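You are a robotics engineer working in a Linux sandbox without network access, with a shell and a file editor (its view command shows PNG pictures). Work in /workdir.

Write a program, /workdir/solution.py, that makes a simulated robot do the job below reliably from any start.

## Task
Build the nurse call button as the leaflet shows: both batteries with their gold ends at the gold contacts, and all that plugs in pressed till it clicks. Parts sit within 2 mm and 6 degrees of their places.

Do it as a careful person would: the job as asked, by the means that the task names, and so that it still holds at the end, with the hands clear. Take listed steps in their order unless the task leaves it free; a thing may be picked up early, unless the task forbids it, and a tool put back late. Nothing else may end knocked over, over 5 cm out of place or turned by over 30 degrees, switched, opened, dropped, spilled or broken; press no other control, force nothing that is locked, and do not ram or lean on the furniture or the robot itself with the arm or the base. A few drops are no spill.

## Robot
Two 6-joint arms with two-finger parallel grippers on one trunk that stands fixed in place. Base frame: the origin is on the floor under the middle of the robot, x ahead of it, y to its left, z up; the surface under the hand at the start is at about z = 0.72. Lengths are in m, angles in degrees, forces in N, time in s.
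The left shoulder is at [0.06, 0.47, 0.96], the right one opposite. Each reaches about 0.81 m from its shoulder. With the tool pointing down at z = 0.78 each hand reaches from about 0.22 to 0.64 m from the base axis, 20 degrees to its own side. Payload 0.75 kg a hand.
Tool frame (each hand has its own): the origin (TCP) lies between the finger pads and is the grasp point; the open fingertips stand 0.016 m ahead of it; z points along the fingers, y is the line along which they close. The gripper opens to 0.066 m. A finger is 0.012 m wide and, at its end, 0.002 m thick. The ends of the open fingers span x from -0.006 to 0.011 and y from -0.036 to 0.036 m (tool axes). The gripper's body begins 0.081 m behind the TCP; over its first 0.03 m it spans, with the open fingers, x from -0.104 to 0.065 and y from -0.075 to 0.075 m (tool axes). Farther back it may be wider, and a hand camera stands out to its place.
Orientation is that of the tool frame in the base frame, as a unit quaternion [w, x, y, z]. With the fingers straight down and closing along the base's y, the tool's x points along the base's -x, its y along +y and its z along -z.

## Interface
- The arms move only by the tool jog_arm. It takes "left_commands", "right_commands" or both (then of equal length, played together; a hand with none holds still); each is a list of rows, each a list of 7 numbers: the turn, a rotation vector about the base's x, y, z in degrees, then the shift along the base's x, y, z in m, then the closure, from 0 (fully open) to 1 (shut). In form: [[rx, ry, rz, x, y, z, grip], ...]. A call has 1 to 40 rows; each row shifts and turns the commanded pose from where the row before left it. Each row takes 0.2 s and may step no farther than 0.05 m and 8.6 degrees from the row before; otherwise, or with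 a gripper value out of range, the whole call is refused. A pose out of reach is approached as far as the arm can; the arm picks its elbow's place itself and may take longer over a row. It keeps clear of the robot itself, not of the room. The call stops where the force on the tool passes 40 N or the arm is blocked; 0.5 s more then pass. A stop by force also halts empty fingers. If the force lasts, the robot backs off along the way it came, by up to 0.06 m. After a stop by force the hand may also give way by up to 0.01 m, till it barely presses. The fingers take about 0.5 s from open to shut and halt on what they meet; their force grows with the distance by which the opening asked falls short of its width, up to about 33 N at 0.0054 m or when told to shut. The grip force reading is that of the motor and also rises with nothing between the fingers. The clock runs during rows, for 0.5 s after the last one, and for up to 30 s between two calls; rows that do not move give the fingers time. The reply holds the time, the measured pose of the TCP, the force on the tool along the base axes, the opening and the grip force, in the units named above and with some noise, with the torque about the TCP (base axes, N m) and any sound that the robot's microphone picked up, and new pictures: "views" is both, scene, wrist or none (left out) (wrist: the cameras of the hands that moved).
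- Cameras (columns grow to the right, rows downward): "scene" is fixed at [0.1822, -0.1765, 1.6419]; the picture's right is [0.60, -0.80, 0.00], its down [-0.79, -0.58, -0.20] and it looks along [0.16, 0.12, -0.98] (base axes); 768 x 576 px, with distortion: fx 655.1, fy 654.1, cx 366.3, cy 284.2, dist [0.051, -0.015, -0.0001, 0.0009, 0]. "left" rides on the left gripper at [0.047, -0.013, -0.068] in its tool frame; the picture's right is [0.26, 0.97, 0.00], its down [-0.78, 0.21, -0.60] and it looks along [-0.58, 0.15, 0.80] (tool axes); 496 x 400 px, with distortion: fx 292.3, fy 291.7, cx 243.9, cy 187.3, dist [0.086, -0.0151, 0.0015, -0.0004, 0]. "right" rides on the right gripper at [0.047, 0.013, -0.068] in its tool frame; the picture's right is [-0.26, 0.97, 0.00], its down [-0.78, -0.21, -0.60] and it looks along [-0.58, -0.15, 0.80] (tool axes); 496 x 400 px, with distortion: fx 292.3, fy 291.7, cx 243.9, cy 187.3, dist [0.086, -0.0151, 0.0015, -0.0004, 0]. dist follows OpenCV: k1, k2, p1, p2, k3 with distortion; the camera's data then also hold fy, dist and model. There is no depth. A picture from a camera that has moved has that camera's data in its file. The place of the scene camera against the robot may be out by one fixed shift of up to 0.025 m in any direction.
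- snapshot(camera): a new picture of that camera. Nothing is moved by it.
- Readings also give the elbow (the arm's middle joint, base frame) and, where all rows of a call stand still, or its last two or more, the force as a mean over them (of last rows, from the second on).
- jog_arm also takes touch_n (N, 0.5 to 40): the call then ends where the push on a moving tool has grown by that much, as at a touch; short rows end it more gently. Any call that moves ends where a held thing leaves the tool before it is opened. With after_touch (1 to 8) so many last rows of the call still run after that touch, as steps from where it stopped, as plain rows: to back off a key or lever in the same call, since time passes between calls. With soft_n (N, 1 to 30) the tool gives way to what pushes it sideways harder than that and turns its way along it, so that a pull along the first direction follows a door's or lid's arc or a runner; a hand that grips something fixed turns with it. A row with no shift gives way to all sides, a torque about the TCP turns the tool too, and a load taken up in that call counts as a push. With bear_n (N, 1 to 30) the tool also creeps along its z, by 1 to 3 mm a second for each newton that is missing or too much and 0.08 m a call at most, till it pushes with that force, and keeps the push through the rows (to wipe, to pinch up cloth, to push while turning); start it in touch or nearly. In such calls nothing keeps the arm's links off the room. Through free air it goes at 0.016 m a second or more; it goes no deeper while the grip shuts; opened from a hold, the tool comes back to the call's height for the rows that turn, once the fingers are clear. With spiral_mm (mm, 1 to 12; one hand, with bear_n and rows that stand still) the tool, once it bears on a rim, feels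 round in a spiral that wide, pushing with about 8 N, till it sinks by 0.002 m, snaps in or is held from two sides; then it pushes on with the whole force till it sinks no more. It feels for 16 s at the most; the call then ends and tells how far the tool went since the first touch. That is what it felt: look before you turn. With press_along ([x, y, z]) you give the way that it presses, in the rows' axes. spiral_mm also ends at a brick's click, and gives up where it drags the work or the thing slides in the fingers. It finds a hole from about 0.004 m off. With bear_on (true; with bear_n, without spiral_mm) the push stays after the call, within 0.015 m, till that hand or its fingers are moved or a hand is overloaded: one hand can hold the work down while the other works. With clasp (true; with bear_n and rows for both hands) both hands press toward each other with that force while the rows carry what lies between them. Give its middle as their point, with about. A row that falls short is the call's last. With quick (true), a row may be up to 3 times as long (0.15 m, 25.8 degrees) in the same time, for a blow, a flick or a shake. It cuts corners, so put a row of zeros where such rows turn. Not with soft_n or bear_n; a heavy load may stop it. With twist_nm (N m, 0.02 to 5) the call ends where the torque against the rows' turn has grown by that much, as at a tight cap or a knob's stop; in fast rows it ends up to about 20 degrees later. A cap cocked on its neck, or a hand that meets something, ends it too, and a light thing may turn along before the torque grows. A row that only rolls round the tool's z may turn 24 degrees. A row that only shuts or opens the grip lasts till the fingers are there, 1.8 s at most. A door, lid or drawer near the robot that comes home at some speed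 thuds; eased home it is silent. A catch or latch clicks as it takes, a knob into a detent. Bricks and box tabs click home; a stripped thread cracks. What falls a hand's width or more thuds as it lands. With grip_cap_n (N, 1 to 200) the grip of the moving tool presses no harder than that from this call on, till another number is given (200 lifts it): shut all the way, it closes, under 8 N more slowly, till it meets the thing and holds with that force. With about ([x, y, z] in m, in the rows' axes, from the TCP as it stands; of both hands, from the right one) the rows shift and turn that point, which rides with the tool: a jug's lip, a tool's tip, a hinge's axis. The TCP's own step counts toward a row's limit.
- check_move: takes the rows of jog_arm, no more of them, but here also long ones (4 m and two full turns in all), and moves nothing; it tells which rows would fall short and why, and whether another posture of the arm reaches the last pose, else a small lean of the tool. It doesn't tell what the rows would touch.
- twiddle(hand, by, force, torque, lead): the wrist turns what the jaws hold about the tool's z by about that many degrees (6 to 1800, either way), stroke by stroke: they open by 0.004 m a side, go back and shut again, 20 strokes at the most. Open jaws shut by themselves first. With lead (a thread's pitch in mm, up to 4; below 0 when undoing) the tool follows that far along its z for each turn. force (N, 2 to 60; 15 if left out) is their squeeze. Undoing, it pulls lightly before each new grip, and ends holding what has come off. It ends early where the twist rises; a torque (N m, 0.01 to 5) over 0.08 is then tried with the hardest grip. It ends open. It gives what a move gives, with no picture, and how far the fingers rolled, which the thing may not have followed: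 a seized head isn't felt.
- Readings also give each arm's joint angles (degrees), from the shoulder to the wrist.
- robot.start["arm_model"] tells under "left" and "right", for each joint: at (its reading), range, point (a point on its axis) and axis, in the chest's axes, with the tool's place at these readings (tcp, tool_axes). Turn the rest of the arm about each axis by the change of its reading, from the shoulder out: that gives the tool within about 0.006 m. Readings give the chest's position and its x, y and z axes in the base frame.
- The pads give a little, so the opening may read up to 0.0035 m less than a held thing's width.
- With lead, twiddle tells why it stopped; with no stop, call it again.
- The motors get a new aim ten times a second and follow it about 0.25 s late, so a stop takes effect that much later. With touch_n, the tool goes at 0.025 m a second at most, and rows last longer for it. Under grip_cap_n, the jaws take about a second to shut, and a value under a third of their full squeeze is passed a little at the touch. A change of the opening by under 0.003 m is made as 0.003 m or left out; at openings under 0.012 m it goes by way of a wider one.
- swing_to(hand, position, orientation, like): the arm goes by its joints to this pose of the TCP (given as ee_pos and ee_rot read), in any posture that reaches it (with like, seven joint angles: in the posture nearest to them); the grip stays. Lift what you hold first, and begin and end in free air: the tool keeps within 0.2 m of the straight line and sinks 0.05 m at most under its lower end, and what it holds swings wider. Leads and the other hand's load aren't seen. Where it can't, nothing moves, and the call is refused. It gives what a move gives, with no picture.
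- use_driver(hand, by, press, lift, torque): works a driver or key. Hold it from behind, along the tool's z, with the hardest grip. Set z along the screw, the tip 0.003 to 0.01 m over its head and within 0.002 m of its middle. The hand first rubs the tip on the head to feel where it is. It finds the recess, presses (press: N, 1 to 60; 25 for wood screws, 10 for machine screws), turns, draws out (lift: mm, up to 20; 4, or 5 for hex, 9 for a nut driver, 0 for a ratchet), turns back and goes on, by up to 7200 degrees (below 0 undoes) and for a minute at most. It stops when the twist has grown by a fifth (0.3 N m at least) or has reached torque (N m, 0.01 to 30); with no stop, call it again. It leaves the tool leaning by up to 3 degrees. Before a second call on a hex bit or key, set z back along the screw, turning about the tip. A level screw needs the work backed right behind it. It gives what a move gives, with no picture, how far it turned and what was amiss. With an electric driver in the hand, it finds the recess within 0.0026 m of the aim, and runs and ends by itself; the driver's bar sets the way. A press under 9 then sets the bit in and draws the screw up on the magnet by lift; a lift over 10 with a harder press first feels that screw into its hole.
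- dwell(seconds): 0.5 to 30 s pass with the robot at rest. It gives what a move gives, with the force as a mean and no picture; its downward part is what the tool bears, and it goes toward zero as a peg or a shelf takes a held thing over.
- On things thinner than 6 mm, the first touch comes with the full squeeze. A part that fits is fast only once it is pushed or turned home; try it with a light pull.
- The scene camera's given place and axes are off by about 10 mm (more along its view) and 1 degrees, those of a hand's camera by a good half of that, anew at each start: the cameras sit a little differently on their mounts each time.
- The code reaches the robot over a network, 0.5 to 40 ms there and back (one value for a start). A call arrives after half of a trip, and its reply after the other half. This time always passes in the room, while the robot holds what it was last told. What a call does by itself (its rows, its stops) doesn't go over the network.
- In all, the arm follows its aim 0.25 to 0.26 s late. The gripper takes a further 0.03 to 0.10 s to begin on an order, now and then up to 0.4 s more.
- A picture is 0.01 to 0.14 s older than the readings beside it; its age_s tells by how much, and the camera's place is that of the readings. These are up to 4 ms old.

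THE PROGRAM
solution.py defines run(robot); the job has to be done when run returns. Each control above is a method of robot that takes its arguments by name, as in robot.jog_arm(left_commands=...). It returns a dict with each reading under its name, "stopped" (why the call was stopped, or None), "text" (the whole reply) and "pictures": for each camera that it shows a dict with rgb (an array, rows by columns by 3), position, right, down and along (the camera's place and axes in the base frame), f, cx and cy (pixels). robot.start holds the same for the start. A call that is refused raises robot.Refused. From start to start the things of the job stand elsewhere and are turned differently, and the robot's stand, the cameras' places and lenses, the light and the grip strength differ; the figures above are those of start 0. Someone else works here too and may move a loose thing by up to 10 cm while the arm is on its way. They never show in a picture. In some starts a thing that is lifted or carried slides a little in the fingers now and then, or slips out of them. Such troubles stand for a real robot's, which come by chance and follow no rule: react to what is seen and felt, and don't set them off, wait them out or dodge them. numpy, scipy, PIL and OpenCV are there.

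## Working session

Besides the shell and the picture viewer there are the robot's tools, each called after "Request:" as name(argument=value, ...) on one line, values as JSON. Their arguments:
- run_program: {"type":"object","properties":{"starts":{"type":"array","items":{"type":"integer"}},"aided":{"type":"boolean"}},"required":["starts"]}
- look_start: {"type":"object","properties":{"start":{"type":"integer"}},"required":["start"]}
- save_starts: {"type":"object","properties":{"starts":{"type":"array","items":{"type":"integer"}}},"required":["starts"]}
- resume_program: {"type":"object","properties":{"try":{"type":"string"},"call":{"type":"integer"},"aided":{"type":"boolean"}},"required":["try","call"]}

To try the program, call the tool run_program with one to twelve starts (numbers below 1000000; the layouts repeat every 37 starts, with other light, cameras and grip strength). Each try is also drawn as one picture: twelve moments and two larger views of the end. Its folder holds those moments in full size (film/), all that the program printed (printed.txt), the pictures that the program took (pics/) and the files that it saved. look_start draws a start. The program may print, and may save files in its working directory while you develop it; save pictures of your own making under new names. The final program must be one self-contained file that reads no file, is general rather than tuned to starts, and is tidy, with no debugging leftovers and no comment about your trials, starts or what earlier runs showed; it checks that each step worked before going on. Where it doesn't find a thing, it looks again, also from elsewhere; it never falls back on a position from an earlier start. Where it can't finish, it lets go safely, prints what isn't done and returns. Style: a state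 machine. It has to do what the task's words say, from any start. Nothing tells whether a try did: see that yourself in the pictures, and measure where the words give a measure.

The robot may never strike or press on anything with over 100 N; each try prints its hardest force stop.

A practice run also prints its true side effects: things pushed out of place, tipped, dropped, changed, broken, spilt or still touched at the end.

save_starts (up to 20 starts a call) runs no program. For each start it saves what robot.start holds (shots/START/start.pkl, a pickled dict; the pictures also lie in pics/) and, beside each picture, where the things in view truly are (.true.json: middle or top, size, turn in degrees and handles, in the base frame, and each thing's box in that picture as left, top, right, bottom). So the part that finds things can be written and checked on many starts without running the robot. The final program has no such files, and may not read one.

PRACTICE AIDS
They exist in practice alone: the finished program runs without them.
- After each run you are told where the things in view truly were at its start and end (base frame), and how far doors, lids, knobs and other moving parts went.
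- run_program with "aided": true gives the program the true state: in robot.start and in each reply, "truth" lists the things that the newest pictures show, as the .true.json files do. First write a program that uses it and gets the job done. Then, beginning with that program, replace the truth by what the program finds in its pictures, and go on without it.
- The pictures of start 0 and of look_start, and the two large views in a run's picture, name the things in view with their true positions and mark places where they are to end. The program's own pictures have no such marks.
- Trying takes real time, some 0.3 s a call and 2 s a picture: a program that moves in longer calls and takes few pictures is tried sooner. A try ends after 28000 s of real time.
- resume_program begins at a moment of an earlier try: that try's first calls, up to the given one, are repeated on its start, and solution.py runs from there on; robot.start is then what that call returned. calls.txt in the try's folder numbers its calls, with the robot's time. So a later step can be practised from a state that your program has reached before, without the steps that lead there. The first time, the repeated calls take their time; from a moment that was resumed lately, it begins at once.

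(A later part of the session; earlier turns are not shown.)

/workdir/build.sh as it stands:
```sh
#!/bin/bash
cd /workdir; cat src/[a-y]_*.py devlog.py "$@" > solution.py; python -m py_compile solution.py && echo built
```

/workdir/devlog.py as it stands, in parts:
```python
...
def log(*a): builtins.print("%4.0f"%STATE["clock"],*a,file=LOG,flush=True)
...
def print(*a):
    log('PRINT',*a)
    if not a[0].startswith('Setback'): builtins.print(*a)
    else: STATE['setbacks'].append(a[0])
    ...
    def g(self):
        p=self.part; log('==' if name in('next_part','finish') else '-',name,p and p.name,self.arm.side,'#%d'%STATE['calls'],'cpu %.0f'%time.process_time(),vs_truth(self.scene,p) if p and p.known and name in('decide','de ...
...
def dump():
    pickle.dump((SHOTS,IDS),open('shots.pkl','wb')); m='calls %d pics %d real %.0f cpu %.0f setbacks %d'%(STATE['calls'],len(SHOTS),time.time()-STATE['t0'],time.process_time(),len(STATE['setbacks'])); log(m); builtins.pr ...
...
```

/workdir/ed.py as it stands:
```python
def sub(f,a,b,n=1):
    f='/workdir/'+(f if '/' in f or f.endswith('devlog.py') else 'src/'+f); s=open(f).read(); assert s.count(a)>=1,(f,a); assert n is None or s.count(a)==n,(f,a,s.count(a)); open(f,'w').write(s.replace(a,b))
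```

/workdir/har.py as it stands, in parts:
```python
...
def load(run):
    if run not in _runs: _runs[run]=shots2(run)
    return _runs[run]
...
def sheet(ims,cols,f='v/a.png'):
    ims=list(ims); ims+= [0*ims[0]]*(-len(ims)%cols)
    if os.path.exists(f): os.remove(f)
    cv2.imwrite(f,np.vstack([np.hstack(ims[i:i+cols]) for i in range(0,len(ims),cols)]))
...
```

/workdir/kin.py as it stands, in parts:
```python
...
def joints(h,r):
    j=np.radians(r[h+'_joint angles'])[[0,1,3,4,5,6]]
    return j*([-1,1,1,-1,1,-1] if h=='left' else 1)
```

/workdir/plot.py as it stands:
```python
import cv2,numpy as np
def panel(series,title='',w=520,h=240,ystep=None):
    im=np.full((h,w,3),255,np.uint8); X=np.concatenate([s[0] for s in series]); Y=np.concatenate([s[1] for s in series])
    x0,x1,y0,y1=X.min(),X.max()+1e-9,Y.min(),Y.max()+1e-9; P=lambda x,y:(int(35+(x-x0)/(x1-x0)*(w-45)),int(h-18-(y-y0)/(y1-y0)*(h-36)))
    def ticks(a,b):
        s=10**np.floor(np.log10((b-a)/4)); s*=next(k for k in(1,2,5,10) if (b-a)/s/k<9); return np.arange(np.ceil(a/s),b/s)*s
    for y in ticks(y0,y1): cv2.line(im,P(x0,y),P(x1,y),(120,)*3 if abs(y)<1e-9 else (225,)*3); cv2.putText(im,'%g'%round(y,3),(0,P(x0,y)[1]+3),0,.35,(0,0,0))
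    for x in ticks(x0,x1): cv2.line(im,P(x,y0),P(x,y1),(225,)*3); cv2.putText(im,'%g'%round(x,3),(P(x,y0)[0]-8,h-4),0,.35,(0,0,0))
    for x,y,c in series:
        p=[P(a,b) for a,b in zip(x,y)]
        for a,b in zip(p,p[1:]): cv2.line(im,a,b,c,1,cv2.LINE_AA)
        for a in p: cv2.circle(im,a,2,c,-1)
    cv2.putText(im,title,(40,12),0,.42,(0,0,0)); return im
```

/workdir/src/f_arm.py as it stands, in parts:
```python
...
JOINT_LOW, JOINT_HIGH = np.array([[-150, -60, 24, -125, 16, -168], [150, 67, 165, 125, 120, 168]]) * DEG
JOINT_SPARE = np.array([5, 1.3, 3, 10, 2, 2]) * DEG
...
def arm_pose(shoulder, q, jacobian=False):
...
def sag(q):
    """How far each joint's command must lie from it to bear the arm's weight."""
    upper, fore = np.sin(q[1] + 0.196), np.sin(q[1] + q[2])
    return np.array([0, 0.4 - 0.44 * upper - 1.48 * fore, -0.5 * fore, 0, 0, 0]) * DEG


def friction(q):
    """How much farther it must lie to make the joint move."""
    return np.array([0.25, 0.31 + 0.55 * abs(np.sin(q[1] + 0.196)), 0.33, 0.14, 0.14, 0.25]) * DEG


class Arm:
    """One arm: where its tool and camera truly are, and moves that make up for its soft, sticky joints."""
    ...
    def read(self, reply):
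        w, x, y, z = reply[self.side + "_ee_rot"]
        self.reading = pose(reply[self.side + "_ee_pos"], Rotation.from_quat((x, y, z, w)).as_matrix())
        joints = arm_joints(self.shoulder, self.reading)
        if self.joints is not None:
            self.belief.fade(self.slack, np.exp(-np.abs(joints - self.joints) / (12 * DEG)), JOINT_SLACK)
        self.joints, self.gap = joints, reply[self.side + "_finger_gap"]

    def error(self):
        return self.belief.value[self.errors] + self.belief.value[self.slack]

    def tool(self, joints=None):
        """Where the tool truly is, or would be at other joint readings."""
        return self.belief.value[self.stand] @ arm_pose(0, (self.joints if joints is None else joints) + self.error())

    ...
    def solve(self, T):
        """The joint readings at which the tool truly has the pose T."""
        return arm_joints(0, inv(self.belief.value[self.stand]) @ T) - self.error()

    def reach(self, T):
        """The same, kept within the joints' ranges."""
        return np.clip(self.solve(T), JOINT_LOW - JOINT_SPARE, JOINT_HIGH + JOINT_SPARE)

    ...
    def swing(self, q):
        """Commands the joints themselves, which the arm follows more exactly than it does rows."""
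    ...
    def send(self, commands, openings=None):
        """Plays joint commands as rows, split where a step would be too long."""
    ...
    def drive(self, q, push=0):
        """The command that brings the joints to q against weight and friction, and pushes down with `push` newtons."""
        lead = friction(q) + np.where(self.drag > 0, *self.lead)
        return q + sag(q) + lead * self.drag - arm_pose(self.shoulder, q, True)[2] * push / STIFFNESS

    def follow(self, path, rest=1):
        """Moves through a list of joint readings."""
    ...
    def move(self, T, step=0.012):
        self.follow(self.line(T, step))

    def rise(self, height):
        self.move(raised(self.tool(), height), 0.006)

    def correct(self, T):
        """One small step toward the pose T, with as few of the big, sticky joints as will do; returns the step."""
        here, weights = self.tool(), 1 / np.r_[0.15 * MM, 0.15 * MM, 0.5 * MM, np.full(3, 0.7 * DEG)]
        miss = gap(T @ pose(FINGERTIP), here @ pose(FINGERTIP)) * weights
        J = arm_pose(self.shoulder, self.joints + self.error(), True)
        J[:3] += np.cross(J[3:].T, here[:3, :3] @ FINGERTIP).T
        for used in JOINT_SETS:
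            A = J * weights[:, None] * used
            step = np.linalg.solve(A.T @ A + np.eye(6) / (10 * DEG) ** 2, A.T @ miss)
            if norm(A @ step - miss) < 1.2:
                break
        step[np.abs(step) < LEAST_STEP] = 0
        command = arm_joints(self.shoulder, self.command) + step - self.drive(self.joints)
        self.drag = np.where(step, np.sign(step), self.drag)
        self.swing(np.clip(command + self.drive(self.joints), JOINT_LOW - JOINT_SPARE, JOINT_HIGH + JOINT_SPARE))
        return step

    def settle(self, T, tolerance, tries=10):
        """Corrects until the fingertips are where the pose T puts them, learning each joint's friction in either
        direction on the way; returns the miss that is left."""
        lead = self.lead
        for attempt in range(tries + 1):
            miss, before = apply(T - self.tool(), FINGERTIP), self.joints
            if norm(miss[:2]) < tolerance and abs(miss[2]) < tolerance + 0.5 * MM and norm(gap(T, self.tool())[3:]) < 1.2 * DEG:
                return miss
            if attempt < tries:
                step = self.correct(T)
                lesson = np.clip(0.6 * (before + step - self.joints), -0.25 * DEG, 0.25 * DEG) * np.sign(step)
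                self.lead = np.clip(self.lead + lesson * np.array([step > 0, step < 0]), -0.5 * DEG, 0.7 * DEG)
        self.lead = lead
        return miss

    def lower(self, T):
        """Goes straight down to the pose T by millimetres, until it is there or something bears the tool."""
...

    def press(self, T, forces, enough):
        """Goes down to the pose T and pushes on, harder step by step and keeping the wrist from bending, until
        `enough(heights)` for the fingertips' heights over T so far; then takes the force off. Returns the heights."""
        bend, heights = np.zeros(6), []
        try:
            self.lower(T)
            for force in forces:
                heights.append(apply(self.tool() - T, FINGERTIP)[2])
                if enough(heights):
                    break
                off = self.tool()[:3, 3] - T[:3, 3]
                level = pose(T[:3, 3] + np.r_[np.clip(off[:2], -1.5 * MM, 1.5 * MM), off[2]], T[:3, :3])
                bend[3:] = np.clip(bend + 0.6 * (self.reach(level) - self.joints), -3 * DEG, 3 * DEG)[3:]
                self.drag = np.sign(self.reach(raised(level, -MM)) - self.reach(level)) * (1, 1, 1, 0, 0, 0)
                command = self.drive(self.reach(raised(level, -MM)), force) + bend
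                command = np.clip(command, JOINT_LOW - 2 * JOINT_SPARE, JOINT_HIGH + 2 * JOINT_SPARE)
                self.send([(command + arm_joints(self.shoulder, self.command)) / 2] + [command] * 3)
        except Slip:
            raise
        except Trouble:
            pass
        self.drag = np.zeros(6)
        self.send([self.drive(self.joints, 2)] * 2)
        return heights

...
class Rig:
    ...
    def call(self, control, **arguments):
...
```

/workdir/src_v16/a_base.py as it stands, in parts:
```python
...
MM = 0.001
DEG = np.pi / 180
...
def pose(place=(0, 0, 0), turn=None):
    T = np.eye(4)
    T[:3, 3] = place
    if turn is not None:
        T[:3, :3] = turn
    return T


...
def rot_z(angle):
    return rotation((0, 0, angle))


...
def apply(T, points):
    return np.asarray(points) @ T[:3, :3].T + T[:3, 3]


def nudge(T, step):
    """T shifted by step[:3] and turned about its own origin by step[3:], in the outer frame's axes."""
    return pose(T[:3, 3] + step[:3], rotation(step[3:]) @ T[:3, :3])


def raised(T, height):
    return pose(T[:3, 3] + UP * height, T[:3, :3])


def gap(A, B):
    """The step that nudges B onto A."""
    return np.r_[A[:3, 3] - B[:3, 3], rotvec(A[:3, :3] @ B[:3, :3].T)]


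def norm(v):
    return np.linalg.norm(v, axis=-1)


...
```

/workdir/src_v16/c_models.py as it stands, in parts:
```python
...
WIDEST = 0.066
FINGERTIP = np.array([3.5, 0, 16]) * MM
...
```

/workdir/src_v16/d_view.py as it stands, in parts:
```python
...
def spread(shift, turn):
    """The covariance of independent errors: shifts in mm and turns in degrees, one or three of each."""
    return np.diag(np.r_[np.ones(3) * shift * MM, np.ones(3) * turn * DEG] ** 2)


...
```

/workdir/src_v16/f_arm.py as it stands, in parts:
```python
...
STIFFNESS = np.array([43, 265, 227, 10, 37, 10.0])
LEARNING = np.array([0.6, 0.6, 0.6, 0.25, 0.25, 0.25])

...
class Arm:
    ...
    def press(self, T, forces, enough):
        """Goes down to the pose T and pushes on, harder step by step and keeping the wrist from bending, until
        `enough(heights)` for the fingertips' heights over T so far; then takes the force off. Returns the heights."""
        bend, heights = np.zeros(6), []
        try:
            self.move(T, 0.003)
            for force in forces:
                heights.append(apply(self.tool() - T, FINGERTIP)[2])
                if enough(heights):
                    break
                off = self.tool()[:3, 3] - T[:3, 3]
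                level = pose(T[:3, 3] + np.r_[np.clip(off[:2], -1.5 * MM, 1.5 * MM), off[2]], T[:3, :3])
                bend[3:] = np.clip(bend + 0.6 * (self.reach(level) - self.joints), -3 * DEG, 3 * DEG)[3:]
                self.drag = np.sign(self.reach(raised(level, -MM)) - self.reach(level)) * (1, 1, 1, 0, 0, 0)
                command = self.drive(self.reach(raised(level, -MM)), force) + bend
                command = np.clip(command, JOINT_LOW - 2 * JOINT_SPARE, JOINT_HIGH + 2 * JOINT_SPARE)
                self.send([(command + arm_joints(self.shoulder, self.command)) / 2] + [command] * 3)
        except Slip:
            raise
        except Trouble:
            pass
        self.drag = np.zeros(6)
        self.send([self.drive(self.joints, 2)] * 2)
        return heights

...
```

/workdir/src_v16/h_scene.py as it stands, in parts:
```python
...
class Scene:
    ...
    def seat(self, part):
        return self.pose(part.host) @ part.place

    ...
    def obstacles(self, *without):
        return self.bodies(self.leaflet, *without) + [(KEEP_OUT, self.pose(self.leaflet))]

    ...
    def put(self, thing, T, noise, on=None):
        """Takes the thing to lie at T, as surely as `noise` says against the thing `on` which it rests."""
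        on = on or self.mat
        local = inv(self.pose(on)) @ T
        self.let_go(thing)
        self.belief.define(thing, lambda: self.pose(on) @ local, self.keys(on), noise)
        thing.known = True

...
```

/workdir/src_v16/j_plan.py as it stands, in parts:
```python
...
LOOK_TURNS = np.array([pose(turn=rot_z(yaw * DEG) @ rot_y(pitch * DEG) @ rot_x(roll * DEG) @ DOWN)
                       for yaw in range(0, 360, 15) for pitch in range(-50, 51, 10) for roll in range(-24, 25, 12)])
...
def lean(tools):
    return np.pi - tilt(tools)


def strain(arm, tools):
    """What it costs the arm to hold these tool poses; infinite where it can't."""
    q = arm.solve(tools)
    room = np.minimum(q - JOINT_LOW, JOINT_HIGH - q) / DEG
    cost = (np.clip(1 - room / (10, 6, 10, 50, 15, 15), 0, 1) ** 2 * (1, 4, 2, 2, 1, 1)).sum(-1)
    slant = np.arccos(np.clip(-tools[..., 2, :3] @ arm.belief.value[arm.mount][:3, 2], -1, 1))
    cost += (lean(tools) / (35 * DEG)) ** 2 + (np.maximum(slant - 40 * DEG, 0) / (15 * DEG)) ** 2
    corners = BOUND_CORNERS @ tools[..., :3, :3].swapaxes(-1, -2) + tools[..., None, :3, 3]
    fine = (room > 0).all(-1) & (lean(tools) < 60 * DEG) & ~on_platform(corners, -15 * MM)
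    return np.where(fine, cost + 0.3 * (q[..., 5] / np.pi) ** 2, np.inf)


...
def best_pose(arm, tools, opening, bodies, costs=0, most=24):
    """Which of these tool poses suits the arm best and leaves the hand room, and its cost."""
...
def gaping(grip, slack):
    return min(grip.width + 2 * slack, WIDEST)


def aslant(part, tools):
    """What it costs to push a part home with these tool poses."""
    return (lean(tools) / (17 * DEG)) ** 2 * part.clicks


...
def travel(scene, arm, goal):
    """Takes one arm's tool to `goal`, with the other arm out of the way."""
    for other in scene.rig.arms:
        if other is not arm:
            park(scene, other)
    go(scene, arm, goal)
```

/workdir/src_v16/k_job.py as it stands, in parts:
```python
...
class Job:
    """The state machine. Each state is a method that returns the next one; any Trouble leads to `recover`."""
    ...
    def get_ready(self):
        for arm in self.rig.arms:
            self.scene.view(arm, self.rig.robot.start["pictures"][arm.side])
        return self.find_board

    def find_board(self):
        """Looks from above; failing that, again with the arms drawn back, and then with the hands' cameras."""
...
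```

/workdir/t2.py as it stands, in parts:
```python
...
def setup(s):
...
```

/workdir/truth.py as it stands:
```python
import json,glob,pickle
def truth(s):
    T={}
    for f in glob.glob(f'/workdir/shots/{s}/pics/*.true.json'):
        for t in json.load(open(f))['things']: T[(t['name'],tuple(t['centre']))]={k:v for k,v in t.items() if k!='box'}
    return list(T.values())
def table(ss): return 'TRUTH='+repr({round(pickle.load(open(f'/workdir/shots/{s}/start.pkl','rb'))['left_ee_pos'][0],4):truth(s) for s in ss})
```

```bash
cd /workdir && cat > probe4.py <<'EOF'
def run(robot):
    job=Job(robot); job.get_ready(); job.find_board(); sc=job.scene; REC=[]
    arm=job.rig.arms[1]
    tools=LOOK_TURNS.copy(); tools[:,:3,3]=apply(sc.pose(sc.back),(0.05,0,0.07))-tools[:,:3,:3]@FINGERTIP
    T=tools[np.argmin(strain(arm,tools)+(lean(tools)/(17*DEG))**2)]
    arm.opening=0.02; travel(sc,arm,raised(T,0.03)); arm.move(T); cl=1-arm.opening/WIDEST
    for k in ({'soft_n':30},{},{'twist_nm':5}):
      for j in (4,3,1):
        base=arm.joints+sag(arm.joints); f=friction(base)[j]/DEG; arm.swing(base)
        for d in list(np.arange(0,f+.51,.1))+list(np.arange(.5,-f-.31,-.1)):
            q=base.copy(); q[j]+=d*DEG; C=arm_pose(arm.shoulder,q); step=gap(C,arm.command); arm.command=C
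            try: r=job.rig.call('jog_arm',views='none',right_commands=[[*(step[3:]/DEG).tolist(),*step[:3].tolist(),cl]],**k)
            except Trouble as e: log('TROUBLE',e)
            REC.append(dict(tag=j,cmd=q-sag(base),q=arm.joints.copy(),raw=np.delete(STATE['reply']['right_joint angles'],2)))
    pickle.dump(REC,open('rec.pkl','wb'))
EOF
cat > t17.py <<'EOF'
from har import *
from plot import panel
ims=[]
for s in sys.argv[1:]:
    R=pickle.load(open(f'runs/{s}/rec.pkl','rb')); n=np.arange(len(R)); C=np.array([r['cmd'] for r in R])/DEG; Q=np.array([r['q'] for r in R])/DEG; W=np.array([r['raw'] for r in R])
    for j in (1,2,3,4): ims.append(panel([(n,C[:,j]-C[0,j],(0,0,255)),(n,W[:,j]-C[0,j],(0,160,0))],f'j{j} {C[0,j]:.0f}',w=1300,h=190))
sheet(ims,1)
EOF
./build.sh probe4.py
```

```text
built
```

Request:
run_program(starts=[1], aided=true)

```text
start 1: the program ran to its end; ended at 166 s after 212 calls; force stops 0; side effects: none; picture: runs/025_start1/film.png
truly, at the start (base frame, m): circuit board middle [0.545, 0.05, 0.741], turned -90.0 degrees; signal lamp middle [0.454, 0.066, 0.736], turned -160.0 degrees; round buzzer middle [0.449, -0.115, 0.735], turned -100.0 degrees; push switch middle [0.418, 0.032, 0.736], turned 164.0 degrees; radio module middle [0.318, -0.11, 0.731], turned 90.0 degrees; battery cell middle [0.491, -0.331, 0.736], turned 62.0 degrees; battery cell middle [0.341, -0.381, 0.736], turned -133.0 degrees; call unit cover middle [0.39, -0.135, 0.742], turned -90.0 degrees; round call key middle [0.418, -0.295, 0.737], turned 139.0 degrees; lamp lens middle [0.332, -0.181, 0.737], turned 65.0 degrees; purple work board middle [0.46, -0.135, 0.728], turned -90.0 degrees; call unit back middle [0.51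, -0.135, 0.739], turned -90.0 degrees
truly, at the end (base frame, m): circuit board middle [0.545, 0.05, 0.741], turned -90.0 degrees; signal lamp middle [0.454, 0.066, 0.736], turned -160.0 degrees; round buzzer middle [0.449, -0.115, 0.735], turned -100.0 degrees; push switch middle [0.418, 0.032, 0.736], turned 164.0 degrees; radio module middle [0.318, -0.11, 0.731], turned 90.0 degrees; battery cell middle [0.491, -0.331, 0.736], turned 62.0 degrees; battery cell middle [0.341, -0.381, 0.736], turned -133.0 degrees; call unit cover middle [0.39, -0.135, 0.742], turned -90.0 degrees; round call key middle [0.418, -0.295, 0.737], turned 139.0 degrees; lamp lens middle [0.332, -0.181, 0.737], turned 65.0 degrees; call unit back middle [0.51, -0.135, 0.739], turned -90.0 degrees; purple work board middle [0.46, -0.135, 0.728], turned -90.0 degrees; call button leaflet middle [0.695, -0.135, 0.853], turned -90.0 degrees
```

```bash
cd /workdir && python t17.py 025_start1; grep TROUBLE runs/025_start1/log.txt | head -2
```

```text
(no output)
```

View /workdir/v/a.png

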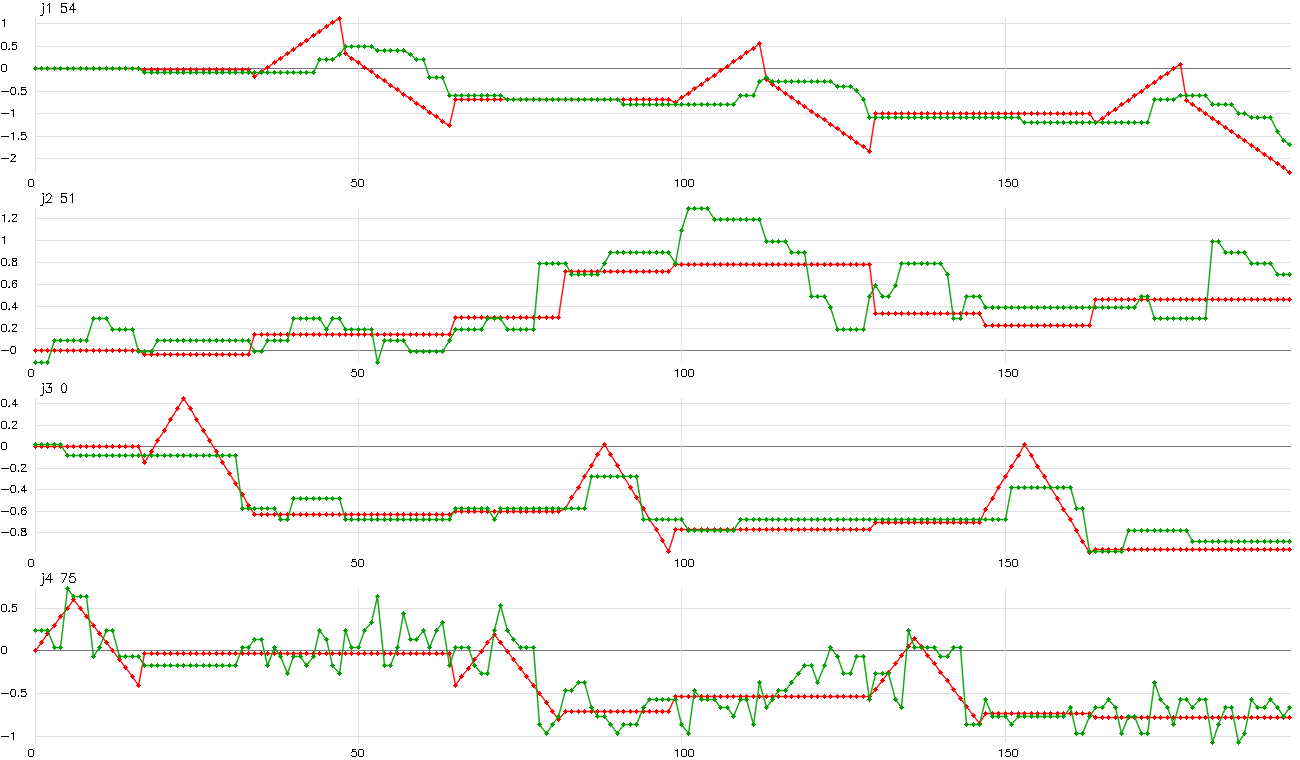

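```bash
cd /workdir && cat > t20.py <<'EOF'
import re,sys,os,numpy as np,collections
D=collections.defaultdict(list)
for run in sorted(os.listdir('runs')):
    if not run.startswith(tuple(sys.argv[1:])): continue
    cur=None; k=0
    for l in open(f'runs/{run}/log.txt'):
        m=re.match(r'\s*(\d+) (-|==) (\w+) (circuit board|\w+) (\w+) #(\d+)',l)
        if m:
            if m[3]=='pick': k=0
            cur=None
            if m[3]=='insert': cur=dict(run=run[9:],k=k,p=[],click=False); D[m[4]].append(cur); k+=1
        elif cur and re.match(r'\s*\d+\s+push',l): cur['p'].append([float(x) for x in re.findall(r'-?\d+\.\d*',l)[:3]])
        elif cur and 'snap' in l[:30]: cur['click']=True
for name,L in D.items():
    if name=='circuit board': continue
    L=[c for c in L if c['p']]; print(name,len(L),'clicks',sum(c['click'] for c in L))
    for ok in (True,False):
        print('  ',ok,' '.join('%d:%.1f/%.1f%s'%(c['k'],np.hypot(*c['p'][0][:2]),c['p'][0][2],'' if ok else '>%.1f'%c['p'][-1][2]) for c in L if c['click']==ok))
EOF
python t20.py 016
```

```text
buzzer 12 clicks 12
   True 1:0.1/-1.9 0:0.4/2.6 0:0.9/1.6 0:0.9/0.7 0:0.6/0.5 0:0.1/1.2 0:1.0/1.1 0:0.5/1.4 0:0.7/2.8 0:0.4/0.9 0:0.8/0.5 0:2.5/3.6
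   False 
lamp 12 clicks 10
   True 1:1.0/1.1 0:1.0/0.3 0:1.7/2.7 0:0.2/0.6 0:2.1/0.5 0:0.4/0.6 0:1.7/2.1 0:0.2/1.4 0:0.4/1.7 0:1.1/-1.3
   False 0:2.3/-2.3>-7.4 0:1.1/0.8>-9.2
radio 16 clicks 6
   True 0:1.0/1.3 0:1.3/1.3 0:1.5/1.8 0:1.3/3.4 2:0.9/2.3 0:1.5/1.5
   False 0:0.1/2.7>1.2 1:0.5/2.8>1.6 2:0.7/2.8>2.8 3:2.5/3.1>3.1 4:1.3/3.8>2.0 5:2.1/3.8>3.4 0:3.1/2.8>2.5 1:3.2/2.5>2.5 0:3.2/4.0>4.1 1:1.4/3.1>3.2
switch 4 clicks 4
   True 0:1.3/2.0 0:1.1/1.9 0:1.8/2.4 0:0.9/1.3
   False 
battery 8 clicks 8
   True 0:1.1/1.1 0:0.9/0.3 0:2.1/3.0 0:1.0/2.3 0:0.6/0.9 0:3.2/3.1 0:1.1/4.1 0:1.0/2.7
   False 
cover 10 clicks 4
   True 0:0.7/0.0 0:1.7/0.4 0:1.8/0.3 0:0.7/0.4
   False 0:0.8/6.1>6.2 1:1.3/5.8>5.9 2:4.0/6.5>6.5 3:1.1/5.3>3.4 4:2.6/6.2>6.3 5:0.6/4.5>4.7
lens 7 clicks 3
   True 1:0.7/-0.1 0:0.4/0.0 0:0.8/0.1
   False 0:1.0/0.8>1.0 1:0.5/0.6>-4.0 2:1.9/1.9>-3.7 0:0.9/-0.8>1.2
key 4 clicks 4
   True 0:0.7/0.5 0:2.0/1.9 0:0.4/-2.3 0:1.3/1.0
   False 
```

```bash
cd /workdir && cp src_v16/f_arm.py src/f_arm.py && python - <<'EOF'
from ed import sub
s=open('src/f_arm.py').read()
a=s.index('    def settle(self'); b=s.index('    def press(self')
s=s[:a]+'''    def correct(self, T):
        """One small step toward the pose T; returns the joint readings aimed at. The arm aims its elbow and its
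        rolls coarsely, so they are left at rest where the other joints will do."""
        here, weights = self.tool(), 1 / np.r_[np.full(3, 0.1 * MM), np.full(3, 0.9 * DEG)]
        miss = gap(T @ pose(FINGERTIP), here @ pose(FINGERTIP)) * weights
        J = arm_pose(self.shoulder, self.joints + self.error(), True)
        J[:3] += np.cross(J[3:].T, here[:3, :3] @ FINGERTIP).T
        for used in JOINT_SETS:
            A = J * weights[:, None] * used
            step = np.linalg.solve(A.T @ A + np.eye(6) / (10 * DEG) ** 2, A.T @ miss)
            if norm(A @ step - miss) < 1:
                break
        goal = np.clip(self.joints + step, JOINT_LOW - JOINT_SPARE, JOINT_HIGH + JOINT_SPARE)
        self.drag = np.where(np.abs(step) > LEAST_STEP, np.sign(step), 0)
        self.send([self.drive(goal)] * 2)
        return goal

    def settle(self, T, tolerance, tries=8):
        """Corrects until the fingertips are where the pose T puts them, learning each joint's friction in either
        direction on the way; returns the miss that is left."""
        lead = self.lead
        for attempt in range(tries + 1):
            miss = apply(T - self.tool(), FINGERTIP)
            near = norm(miss * (1, 1, 0.5)) < tolerance * (1 + attempt / 6)
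            if attempt == tries or near and norm(gap(T, self.tool())[3:]) < 1.2 * DEG:
                break
            lesson = (self.correct(T) - self.joints) * LEARNING * np.array([self.drag > 0, -1.0 * (self.drag < 0)])
            self.lead = np.clip(self.lead + np.clip(lesson, -0.2 * DEG, 0.2 * DEG), -0.4 * DEG, 0.5 * DEG)
        if norm(miss) > 2.5 * MM:
            self.lead = lead
        return miss

'''+s[b:]
s=s.replace('''LEARNING = np.array([0.6, 0.6, 0.6, 0.25, 0.25, 0.25])''','''LEARNING = np.array([0.5, 0.4, 0.15, 0.1, 0.05, 0.1])
JOINT_SETS = np.array([(1, 1, 0, 0, 1, 0), (1, 1, 0, 1, 1, 1), (1, 1, 1, 1, 1, 1)])
LEAST_STEP = np.array([0.03, 0.05, 0.1, 0.2, 0.3, 0.3]) * DEG''')
s=s.replace("            self.move(T, 0.003)\n","            self.correct(T)\n")
open('src/f_arm.py','w').write(s)
EOF
cat > probe4.py <<'EOF'
def old_settle(self, T, tolerance, tries=8):
        goal = self.reach(T)
        for attempt in range(tries + 1):
            miss = apply(T, FINGERTIP) - apply(self.tool(), FINGERTIP)
            near = norm(miss * (1, 1, 0.5)) < tolerance * (1 + attempt / 6)
            if attempt == tries or near and norm(gap(T, self.tool())[3:]) < 1.2 * DEG:
                return miss
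            self.follow([goal])
            lesson = (goal - self.joints) * np.array([0.6, 0.6, 0.6, 0.25, 0.25, 0.25]) * np.array([self.drag > 0.9, -1.0 * (self.drag < -0.9)])
            self.lead = np.clip(self.lead + np.clip(lesson, -0.25 * DEG, 0.25 * DEG), -0.5 * DEG, 0.7 * DEG)
def run(robot):
    job=Job(robot); job.get_ready(); job.find_board(); sc=job.scene; rng=np.random.default_rng(0); REC=[]
    for old in (0,1):
      for a in job.rig.arms: a.lead=np.zeros((2,6))
      for arm,x,y in ((1,-.03,0),(1,.1,-.12),(1,.05,.0),(0,-.12,-.1),(0,-.05,0)):
        arm=job.rig.arms[arm]
        tools=LOOK_TURNS.copy(); tools[:,:3,3]=apply(sc.pose(sc.back),(x,y,0.07))-tools[:,:3,:3]@FINGERTIP
        T=tools[np.argmin(strain(arm,tools)+(lean(tools)/(17*DEG))**2)]
        arm.opening=0.02; travel(sc,arm,raised(T,0.03))
        for k in range(4):
            T=nudge(T,np.r_[rng.normal(0,1.5*MM,3),rng.normal(0,.4*DEG,3)]); arm.move(raised(T,.008))
            T=nudge(T,np.r_[rng.normal(0,.5*MM,3),rng.normal(0,.2*DEG,3)]); c=STATE['calls']
            m=(old_settle if old else Arm.settle)(arm,raised(T,.0037),.45*MM); c=STATE['calls']-c
            arm.move(T,.003) if old else arm.correct(T)
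            r=rot_z(-arm.joints[0]); REC.append((old,arm.joints[2]/DEG,c,*(r@m/MM),*(r@apply(arm.tool()-T,FINGERTIP)/MM),norm(gap(T,arm.tool())[3:])/DEG))
        arm.rise(.04)
      log('probe lead',[a.lead/DEG*10 for a in job.rig.arms])
    pickle.dump(REC,open('rec.pkl','wb'))
EOF
cat > t17.py <<'EOF'
import pickle,sys,numpy as np
np.set_printoptions(precision=2,suppress=True,linewidth=200)
R=np.vstack([pickle.load(open(f'runs/{s}/rec.pkl','rb')) for s in sys.argv[1:]])
for old in (0,1):
  for lo,hi in ((0,52),(52,180)):
    X=R[(R[:,0]==old)&(R[:,1]>lo)&(R[:,1]<=hi)]
    if len(X): print('old' if old else 'new',lo,len(X),'calls %.1f'%X[:,2].mean(),'settled rms',np.sqrt((X[:,3:6]**2).mean(0)),'after mean',X[:,6:].mean(0),'sd',X[:,6:9].std(0),'max lat %.1f'%np.hypot(X[:,6],X[:,7]).max())
EOF
./build.sh probe4.py
```

```text
built
```

Request:
run_program(starts=[1,31], aided=true)

```text
start 1: the program ran to its end; ended at 386 s after 327 calls; force stops 0; side effects: none; picture: runs/026_start1/film.png
truly, at the start (base frame, m): circuit board middle [0.545, 0.05, 0.741], turned -90.0 degrees; signal lamp middle [0.454, 0.066, 0.736], turned -160.0 degrees; round buzzer middle [0.449, -0.115, 0.735], turned -100.0 degrees; push switch middle [0.418, 0.032, 0.736], turned 164.0 degrees; radio module middle [0.318, -0.11, 0.731], turned 90.0 degrees; battery cell middle [0.491, -0.331, 0.736], turned 62.0 degrees; battery cell middle [0.341, -0.381, 0.736], turned -133.0 degrees; call unit cover middle [0.39, -0.135, 0.742], turned -90.0 degrees; round call key middle [0.418, -0.295, 0.737], turned 139.0 degrees; lamp lens middle [0.332, -0.181, 0.737], turned 65.0 degrees; purple work board middle [0.46, -0.135, 0.728], turned -90.0 degrees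; call unit back middle [0.51, -0.135, 0.739], turned -90.0 degrees
truly, at the end (base frame, m): circuit board middle [0.545, 0.05, 0.741], turned -90.0 degrees; signal lamp middle [0.454, 0.066, 0.736], turned -160.0 degrees; push switch middle [0.367, 0.046, 0.736], turned -175.0 degrees; radio module middle [0.318, -0.11, 0.731], turned 90.0 degrees; battery cell middle [0.491, -0.331, 0.736], turned 62.0 degrees; battery cell middle [0.341, -0.381, 0.736], turned -133.0 degrees; call unit cover middle [0.39, -0.135, 0.742], turned -90.0 degrees; round call key middle [0.418, -0.295, 0.737], turned 139.0 degrees; lamp lens middle [0.332, -0.181, 0.737], turned 65.0 degrees; call unit back middle [0.51, -0.135, 0.739], turned -90.0 degrees; purple work board middle [0.46, -0.135, 0.728], turned -90.0 degrees; call button leaflet middle [0.695, -0.135, 0.853], turned -90.0 degrees

start 31: the program ran to its end; ended at 303 s after 255 calls; force stops 0; side effects: none; picture: runs/026_start31/film.png
truly, at the start (base frame, m): circuit board middle [0.395, 0.15, 0.741], turned -90.0 degrees; signal lamp middle [0.222, 0.211, 0.736], turned 91.0 degrees; round buzzer middle [0.304, -0.017, 0.735], turned 33.0 degrees; push switch middle [0.338, 0.107, 0.736], turned 140.0 degrees; radio module middle [0.285, 0.229, 0.735], turned -118.0 degrees; battery cell middle [0.198, -0.187, 0.736], turned -9.0 degrees; battery cell middle [0.348, -0.238, 0.736], turned -31.0 degrees; call unit cover middle [0.24, -0.035, 0.742], turned -90.0 degrees; round call key middle [0.284, -0.189, 0.737], turned 67.0 degrees; lamp lens middle [0.291, -0.272, 0.737], turned 35.0 degrees; call unit back middle [0.36, -0.035, 0.739], turned -90.0 degrees; purple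 work board middle [0.31, -0.035, 0.728], turned -90.0 degrees; call button leaflet middle [0.545, -0.035, 0.853], turned -90.0 degrees
truly, at the end (base frame, m): circuit board middle [0.395, 0.15, 0.741], turned -90.0 degrees; signal lamp middle [0.222, 0.211, 0.736], turned 91.0 degrees; round buzzer middle [0.304, -0.017, 0.735], turned 33.0 degrees; push switch middle [0.338, 0.107, 0.736], turned 140.0 degrees; radio module middle [0.285, 0.229, 0.735], turned -118.0 degrees; battery cell middle [0.198, -0.187, 0.736], turned -9.0 degrees; battery cell middle [0.348, -0.238, 0.736], turned -31.0 degrees; call unit cover middle [0.24, -0.035, 0.742], turned -90.0 degrees; round call key middle [0.284, -0.189, 0.737], turned 67.0 degrees; lamp lens middle [0.291, -0.272, 0.737], turned 35.0 degrees; call unit back middle [0.36, -0.035, 0.739], turned -90.0 degrees; purple work board middle [0.31, -0.035, 0.728], turned -90.0 degrees; call button leaflet middle [0.545, -0.035, 0.853], turned -90.0 degrees
```

```bash
cd /workdir && python t17.py 026_start1 026_start31; grep -A3 "probe lead" runs/026_start1/log.txt | head -4
```

```text
new 0 16 calls 5.6 settled rms [1.   0.38 2.64] after mean [-1.01  0.34 -1.89  0.61] sd [1.47 0.63 2.32] max lat 4.7
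new 52 24 calls 4.0 settled rms [0.47 0.25 0.52] after mean [ 0.24  0.06 -0.02  0.53] sd [0.8  0.39 1.06] max lat 1.8
old 0 16 calls 5.9 settled rms [1.12 0.5  1.46] after mean [-0.41 -0.13 -1.11  0.34] sd [1.28 0.63 2.1 ] max lat 2.3
old 52 24 calls 3.5 settled rms [0.32 0.35 0.52] after mean [-0.03  0.05 -0.02  0.26] sd [1.02 0.51 0.91] max lat 2.2
 191 probe lead [array([[ 1.4,  1.4,  0. ,  0. ,  0. ,  0. ],
       [-1.2,  1. ,  0. ,  0. , -0.3,  0. ]]), array([[ 0.7, -1. , -0.3,  0. ,  0. ,  0. ],
       [ 1.1, -0. ,  1.4,  0. ,  0.6, -0. ]])]
 386 probe lead [array([[ 0.8, -1.1,  2. , -2.4, -5. ,  1.4],
```

```bash
cd /workdir && python - <<'EOF'
from ed import sub
sub('j_plan.py','''    cost += (lean(tools) / (35 * DEG)) ** 2 + (np.maximum(slant - 40 * DEG, 0) / (15 * DEG)) ** 2
''','''    cost += (lean(tools) / (35 * DEG)) ** 2 + (np.maximum(slant - 40 * DEG, 0) / (15 * DEG)) ** 2
    cost += (np.maximum(60 * DEG - q[..., 2], 0) / (14 * DEG)) ** 2
''')
EOF
cat t13.py | head -20; python t13.py 2>&1 | tail -40 | cut -c1-200; cat t2.py dev.py
```

```text
import re,glob,sys
for f in sorted(glob.glob(f'runs/{sys.argv[1]}_*/log.txt')):
    L=open(f).read().split('\n'); last=None; prev=''
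    for l in L:
        if '   carry' in l and 'None' not in l: last=re.search(r"'w(\d+)'.*array\(\[(.*)\]\).*pick (\d+)",l)
        m=re.match(r'\s*(\d+) - (\w+) (circuit board|\w+)',l)
        if m:
            if m[2]=='decide': d=re.findall(r'tilt (\d+)',l)
            if m[2]=='deliver' and prev=='pick' and m[3] in sys.argv[2:]:
                t=re.findall(r'tilt (\d+)',l); z=[float(x) for x in last[2].split(',')]; e=re.search(r'err (\[.*?\])',l)[1]
                w=int(last[1]); roll=z[0] if (m[3]=='radio' and w==12) else z[1]
                if abs(roll)>0.05: print(f[9:-8],m[1],m[3],'w',w,'z',z,'before est/true',d,'after',t,e)
            prev=m[2]
Traceback (most recent call last):
  File "/workdir/t13.py", line 2, in <module>
    for f in sorted(glob.glob(f'runs/{sys.argv[1]}_*/log.txt')):
                                      ~~~~~~~~^^^
IndexError: list index out of range
exec(open('dev.py').read())
from truth import truth
NAMES={'circuit board':'circuit board','round buzzer':'buzzer','signal lamp':'lamp','radio module':'radio','push switch':'switch','battery cell':'battery','call unit cover':'cover','lamp lens':'lens','round call key':'key'}
class R: pass
def setup(s):
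    r=R(); r.start=pickle.load(open(f'shots/{s}/start.pkl','rb')); job=Job(r); sc=job.scene; T=truth(s); b=[t for t in T if 'back' in t['name']][0]
    U=pose((*b['centre'][:2],.729),rot_z(b['yaw']*DEG)); sc.begin(U)
    for t in T:
        if 'leaflet' in t['name']: sc.leaflet.place=pose(apply(inv(U),t['centre'])*(1,1,0))
        if t['name'] in NAMES:
            p=[p for p in sc.parts if p.name==NAMES[t['name']] and not p.known][0]; tl=t['tilt'] if p.name!='battery' else 0
            sc.put(p,pose(t['centre'],rot_z(t['yaw']*DEG)@rot_y(tl*DEG))@pose(-p.centre),spread(1,1)); p.flat=tl%90<3
    return job
if __name__=='__main__':
  for s in map(int,sys.argv[1:]):
    job=setup(s); sc=job.scene; out=[]; t0=time.time(); luck=functools.partial(job.random.exponential,0)
    for p in sc.parts:
        if p.known:
            c=Carry(sc,p,sc.seat(p)@p.alike,lambda tools:aslant(p,tools)+2.5*(not p.flat),luck); o=p.name[:4]+('*' if tilt(sc.pose(p))>.1 else '')+(' --' if not c.arm else ' %s%d %.0f'%(c.arm.side[0],lean(c.grip.tool)/DEG,c.cost))
            if c.cost>5:
                tg,fees=rests(sc,p); r=Carry(sc,p,tg,lambda t:fees+2,luck,c.cost)
                if r.arm: o+=' R%s %.0f'%(r.arm.side[0],r.cost)
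            out.append(o)
        sc.put(p,sc.seat(p),spread(1,1)); p.seated=True
    print(s,' | '.join(out),'%.0fs'%(time.time()-t0),flush=True)
import glob,json,pickle,sys,time,os
for f in sorted(glob.glob('/workdir/src/[a-y]_*.py')): exec(compile(open(f).read(),f,'exec'))
from mont import mont
import kin
np.set_printoptions(precision=2,suppress=True,linewidth=170)
def draw(view,targets,others,s=1,box_=None,allpts=False):
    im=view.rgb[...,::-1]; im=(255*(im/max(np.percentile(im,99.7),1)).clip(0,1)**.7).astype(np.uint8)
    x0,y0,x1,y1=box_ or (0,0,view.width,view.height)
    im=cv2.resize(im[y0:y1,x0:x1],None,fx=s,fy=s,interpolation=cv2.INTER_CUBIC)
    def put(p,c):
        for q in p:
            q=(q-(x0,y0)+.5)*s-.5; cv2.circle(im,(int(q[0]*16),int(q[1]*16)),12 if s>1.5 else 8,c,-1,cv2.LINE_AA,4)
    if allpts:
        for solids,T in targets:
            for so in solids:
                p,_=outline(so,apply(inv(T),view.camera[:3,3]),allpts*MM); put(view.project(apply(T@so.frame,p*so.half)),(0,255,255))
        return im
    e=Edges(view,targets,others,3)
    if len(e.points):
        p=e.pixels; o,g=e.search(view,2); ok=(abs(o)<1.2)&(g>.15)
        put(p[ok],(0,255,0)); put(p[~ok],(0,0,255))
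    return im

info=lambda a,b: np.linalg.inv(spread(a,b))
def around(view,T,w):
    u,v=np.clip(view.project(T[:3,3]).astype(int),w,(view.width-w,view.height-w)); return (u-w,v-w,u+w,v+w)
np.set_printoptions(threshold=200)
def picture(f):
    p=json.load(open(f+'.json')); p['rgb']=cv2.imread(f+'.png')[...,::-1]; return p
def shots(run):
    S=pickle.load(open(f'/workdir/runs/{run}/shots.pkl','rb')); F=sorted([f[:-4] for f in glob.glob(f'/workdir/runs/{run}/pics/*.png') if '/000_' not in f],key=lambda f:int(f.split('/')[-1].split('_')[0])); k=0
    for s in S:
        if s['call']==0: s['file']=f"/workdir/runs/{run}/pics/000_{s['side']}"
        else: s['file']=F[k]; k+=1
    return S
def shot(s):
    v=View(picture(s['file'])); v.camera=s['camera']; v.fingers=(finger_solids(s['gap']),s['tool']); v.hide([v.fingers]); return v
def gam(v,box_=None,s=1): return draw(v,[],[],s,box_,allpts=1)
def rectify(v,U,x0,x1,y0,y1,s,z=0):
    X,Y=np.meshgrid(np.arange(x0,x1,1/s),np.arange(y1,y0,-1/s)); P=apply(U,np.stack([X,Y,0*X+z],-1)*MM); px=v.project(P)
    im=v.sample(px)*(v.shows(px,0)&((P-v.camera[:3,3])@v.camera[:3,2]>0))[...,None]; im=(255*(im[...,::-1]/np.percentile(v.rgb,99.5)).clip(0,1)**.7).astype(np.uint8).copy()
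    st=50 if s<3 else 10
    for x in range(int(np.ceil(x0/st))*st,x1,st): cv2.line(im,(int((x-x0)*s),0),(int((x-x0)*s),6),(0,255,255)); cv2.putText(im,str(x),(int((x-x0)*s)-12,17),0,.35,(0,255,255))
    for y in range(int(np.ceil(y0/st))*st,y1,st): cv2.line(im,(0,int((y1-y)*s)),(6,int((y1-y)*s)),(0,255,255)); cv2.putText(im,str(y),(8,int((y1-y)*s)+4),0,.35,(0,255,255))
    return im
```

```bash
cd /workdir && python t13.py '01[456]' cover switch radio 'circuit board' 2>&1 | cut -c1-120 | awk 'NR<=3 || !/switch/ || NR%6==0' | head -24; python t2.py 7 27 32 34 0 9
```

```text
start0 125 circuit board w 7 z [0.0, 0.2, -1.0] before est/true ['0', '0'] after ['0', '0'] [-1.4 -1.3  0.4]
start10 103 circuit board w 7 z [0.4, 0.1, -0.9] before est/true ['0', '0'] after ['0', '0'] [-2.2 -0.7  0.9]
start10 320 radio w 12 z [-0.1, -0.3, -0.9] before est/true ['1', '0'] after ['2', '6'] [ 1.6  0.1 -2.1]
start1 133 circuit board w 7 z [0.3, 0.2, -1.0] before est/true ['1', '0'] after ['1', '0'] [-0.   0.9  0.8]
start11 116 circuit board w 7 z [0.3, 0.2, -1.0] before est/true ['0', '0'] after ['1', '0'] [ 1.9  2.4 -0.2]
start25 439 radio w 20 z [-1.0, 0.1, -0.2] before est/true ['92', '90'] after ['91', '89'] [-0.8 -1.  -0.4]
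start29 643 radio w 12 z [-0.1, -0.7, 0.7] before est/true ['180', '180'] after ['179', '177'] [-0.8  0.  -0.7]
start29 918 radio w 12 z [-0.1, -1.0, -0.0] before est/true ['90', '90'] after ['90', '92'] [-0.3  0.6  0.4]
start30 123 circuit board w 7 z [0.5, 0.3, -0.8] before est/true ['0', '0'] after ['1', '0'] [-1.2 -0.2  0.1]
start32 148 circuit board w 7 z [0.5, 0.3, -0.8] before est/true ['1', '0'] after ['1', '0'] [-1.4 -0.   1.1]
start32 208 circuit board w 7 z [0.5, 0.3, -0.8] before est/true ['4', '5'] after ['5', '5'] [-0.6 -0.6  0.6]
start32 700 radio w 12 z [-0.1, -0.2, -1.0] before est/true ['1', '0'] after ['0', '4'] [0.9 0.2 0.5]
start32 752 radio w 20 z [0.4, -0.2, -0.9] before est/true ['0', '0'] after ['1', '9'] [ 2.3 -1.3 -1. ]
start32 896 radio w 20 z [-0.4, 0.2, -0.9] before est/true ['1', '0'] after ['1', '3'] [ 0.9  0.  -0.5]
start32 1564 switch w 14 z [0.0, 0.1, -1.0] before est/true ['2', '0'] after ['1', '6'] [ 1.   0.5 -0.6]
start33 143 circuit board w 7 z [0.0, 0.2, -1.0] before est/true ['1', '0'] after ['1', '0'] [-0.   3.3 -1. ]
start33 214 circuit board w 7 z [-0.1, -0.1, -1.0] before est/true ['0', '0'] after ['1', '1'] [-0.8 -0.5  0.3]
start33 1023 radio w 20 z [1.0, -0.1, -0.0] before est/true ['91', '90'] after ['90', '90'] [-0.8 -0.2 -0.6]
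start7 109 circuit board w 7 z [0.4, 0.2, -0.9] before est/true ['1', '0'] after ['1', '0'] [-1.6  0.   0.8]
start7 1573 radio w 20 z [-0.9, -0.1, -0.3] before est/true ['93', '90'] after ['92', '90'] [ 0.7 -1.8  3.8]
start7 1684 radio w 12 z [0.2, 0.6, -0.8] before est/true ['1', '0'] after ['1', '7'] [ 1.9 -1.6  1.3]
start7 1837 radio w 12 z [0.2, 0.6, -0.8] before est/true ['1', '0'] after ['2', '6'] [-1.1  0.1 -0.1]
7 circ l27 5 | buzz l18 6 | lamp* l36 25 Rl 14 | radi* -- Rl 37 | swit l27 14 Rl 14 | batt r8 9 | batt r8 4 | cove l27 9 | lens l18 3 | key r36 11 Rr 8 18s
27 circ l18 4 | buzz l18 3 | lamp* -- Rl 13 | radi l18 9 | swit l18 7 | batt -- Rr 16 | batt r18 9 Rr 9 | cove l18 5 | lens l27 5 Rl 5 | key -- Rr 6 18s
32 circ l36 7 | buzz l36 10 | lamp l27 8 | radi* -- Rl 24 | swit -- Rl 27 | batt r0 5 | batt r8 2 | cove r27 8 | lens r36 13 Rr 8 | key* r27 8 12s
34 circ -- Rl 17 | buzz r27 6 | lamp l36 15 | radi -- Rl 18 | swit r18 8 | batt r0 2 | batt r0 1 | cove -- Rl 8 | lens* -- Rr 21 | key r18 3 23s
0 circ l36 9 Rl 7 | buzz r8 1 | lamp r0 0 | radi r27 11 Rl 3 | swit r18 4 | batt r0 0 | batt r0 0 | cove r0 0 | lens r0 0 | key r0 0 43s
9 circ l36 7 | buzz r27 6 Rl 6 | lamp r18 8 | radi r18 9 Rl 6 | swit r27 10 Rl 5 | batt r0 1 | batt r0 0 | cove r8 1 | lens r18 3 | key r8 1 22s
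```

```bash
cd /workdir && cat > t21.py <<'EOF'
exec(open('t2.py').read().split("if __name__")[0])
for s in map(int,sys.argv[1:]):
    job=setup(s); sc=job.scene; out=[]
    for p in sc.parts:
        if p.name in('radio','switch','cover','circuit board','lamp'):
            bodies=sc.obstacles(p); o=p.name[:4]
            for arm in sc.rig.arms:
                G=[g for g in p.grips if lean(g.tool)<55*DEG]; tools=np.array([sc.seat(p)@a@g.tool for g in G for a in p.alike]); c=np.repeat([g.cost for g in G],len(p.alike))
                i,cost=best_pose(arm,tools,gaping(G[0],2*MM) if p.name!='radio' else .016,bodies,aslant(p,tools)+c,300)
                st=strain(arm,tools)+aslant(p,tools)+c
                o+=' %s%.0f(%.0f)'%(arm.side[0],cost,st.min())+('' if i is None else 'l%d,c%.0f'%(lean(tools[i])/DEG,c[i]))
            out.append(o)
        sc.put(p,sc.seat(p),spread(1,1)); p.seated=True
    print(s,sc.pose(sc.mat)[:2,3],' | '.join(out),flush=True)
EOF
python t21.py 7 27 32 34 20 1; python - <<'EOF'
from truth import truth
import collections
print(sorted({(round(t['centre'][0],2),round(t['centre'][1],3),t['yaw']):s for s in range(37) for t in truth(s) if 'back' in t['name']}.items()))
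EOF
```

```text
7 [0.56 0.01] circ l3(3)l36,c2 rinf(inf) | lamp l3(2)l18,c0 rinf(inf) | radi l17(12)l36,c6 r24(14)l36,c6 | swit l11(8)l36,c2 rinf(inf) | cove l9(9)l27,c4 r13(13)l36,c6
27 [0.56 0.07] circ l3(1)l18,c2 rinf(inf) | lamp l2(1)l8,c0 rinf(inf) | radi l7(4)l27,c2 rinf(inf) | swit l5(3)l18,c2 rinf(inf) | cove l5(5)l18,c2 r32(23)l45,c10
32 [ 0.56 -0.04] circ l4(3)l36,c2 r7(4)l36,c2 | lamp l6(4)l27,c0 rinf(10) | radi linf(inf) r8(5)l27,c2 | swit linf(inf) r16(8)l28,c6 | cove l16(16)l36,c6 r7(7)l27,c2
34 [ 0.56 -0.09] circ linf(8) r3(3)l27,c2 | lamp l12(9)l36,c0 rinf(5) | radi linf(inf) r5(2)l18,c0 | swit linf(inf) r7(3)l18,c2 | cove linf(inf) r4(4)l18,c1
20 [ 0.46 -0.14] circ l5(4)l45,c2 r1(0)l0,c0 | lamp l7(5)l27,c0 r0(0)l0,c0 | radi linf(inf) r1(0)l0,c0 | swit linf(inf) r0(0)l0,c0 | cove l13(13)l36,c6 r0(0)l0,c0
1 [ 0.51 -0.14] circ linf(9) r2(0)l0,c0 | lamp l12(10)l36,c0 r1(1)l8,c0 | radi linf(inf) r1(0)l0,c0 | swit linf(inf) r0(0)l0,c0 | cove linf(inf) r0(0)l0,c0
[((0.36, -0.035, -90.0), 31), ((0.41, -0.085, -90.0), 24), ((0.41, 0.015, -90.0), 13), ((0.46, -0.135, -90.0), 33), ((0.46, -0.085, -90.0), 17), ((0.46, -0.035, -90.0), 12), ((0.46, 0.015, -90.0), 36), ((0.49, 0.018, -45.0), 25), ((0.49, 0.088, -45.0), 5), ((0.51, -0.135, -90.0), 14), ((0.51, -0.085, -90.0), 30), ((0.51, -0.035, -90.0), 28), ((0.51, 0.015, -90.0), 35), ((0.51, 0.065, -90.0), 15), ((0.56, -0.085, -90.0), 34), ((0.56, -0.035, -90.0), 32), ((0.56, 0.015, -90.0), 7), ((0.56, 0.065, -90.0), 27)]
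```

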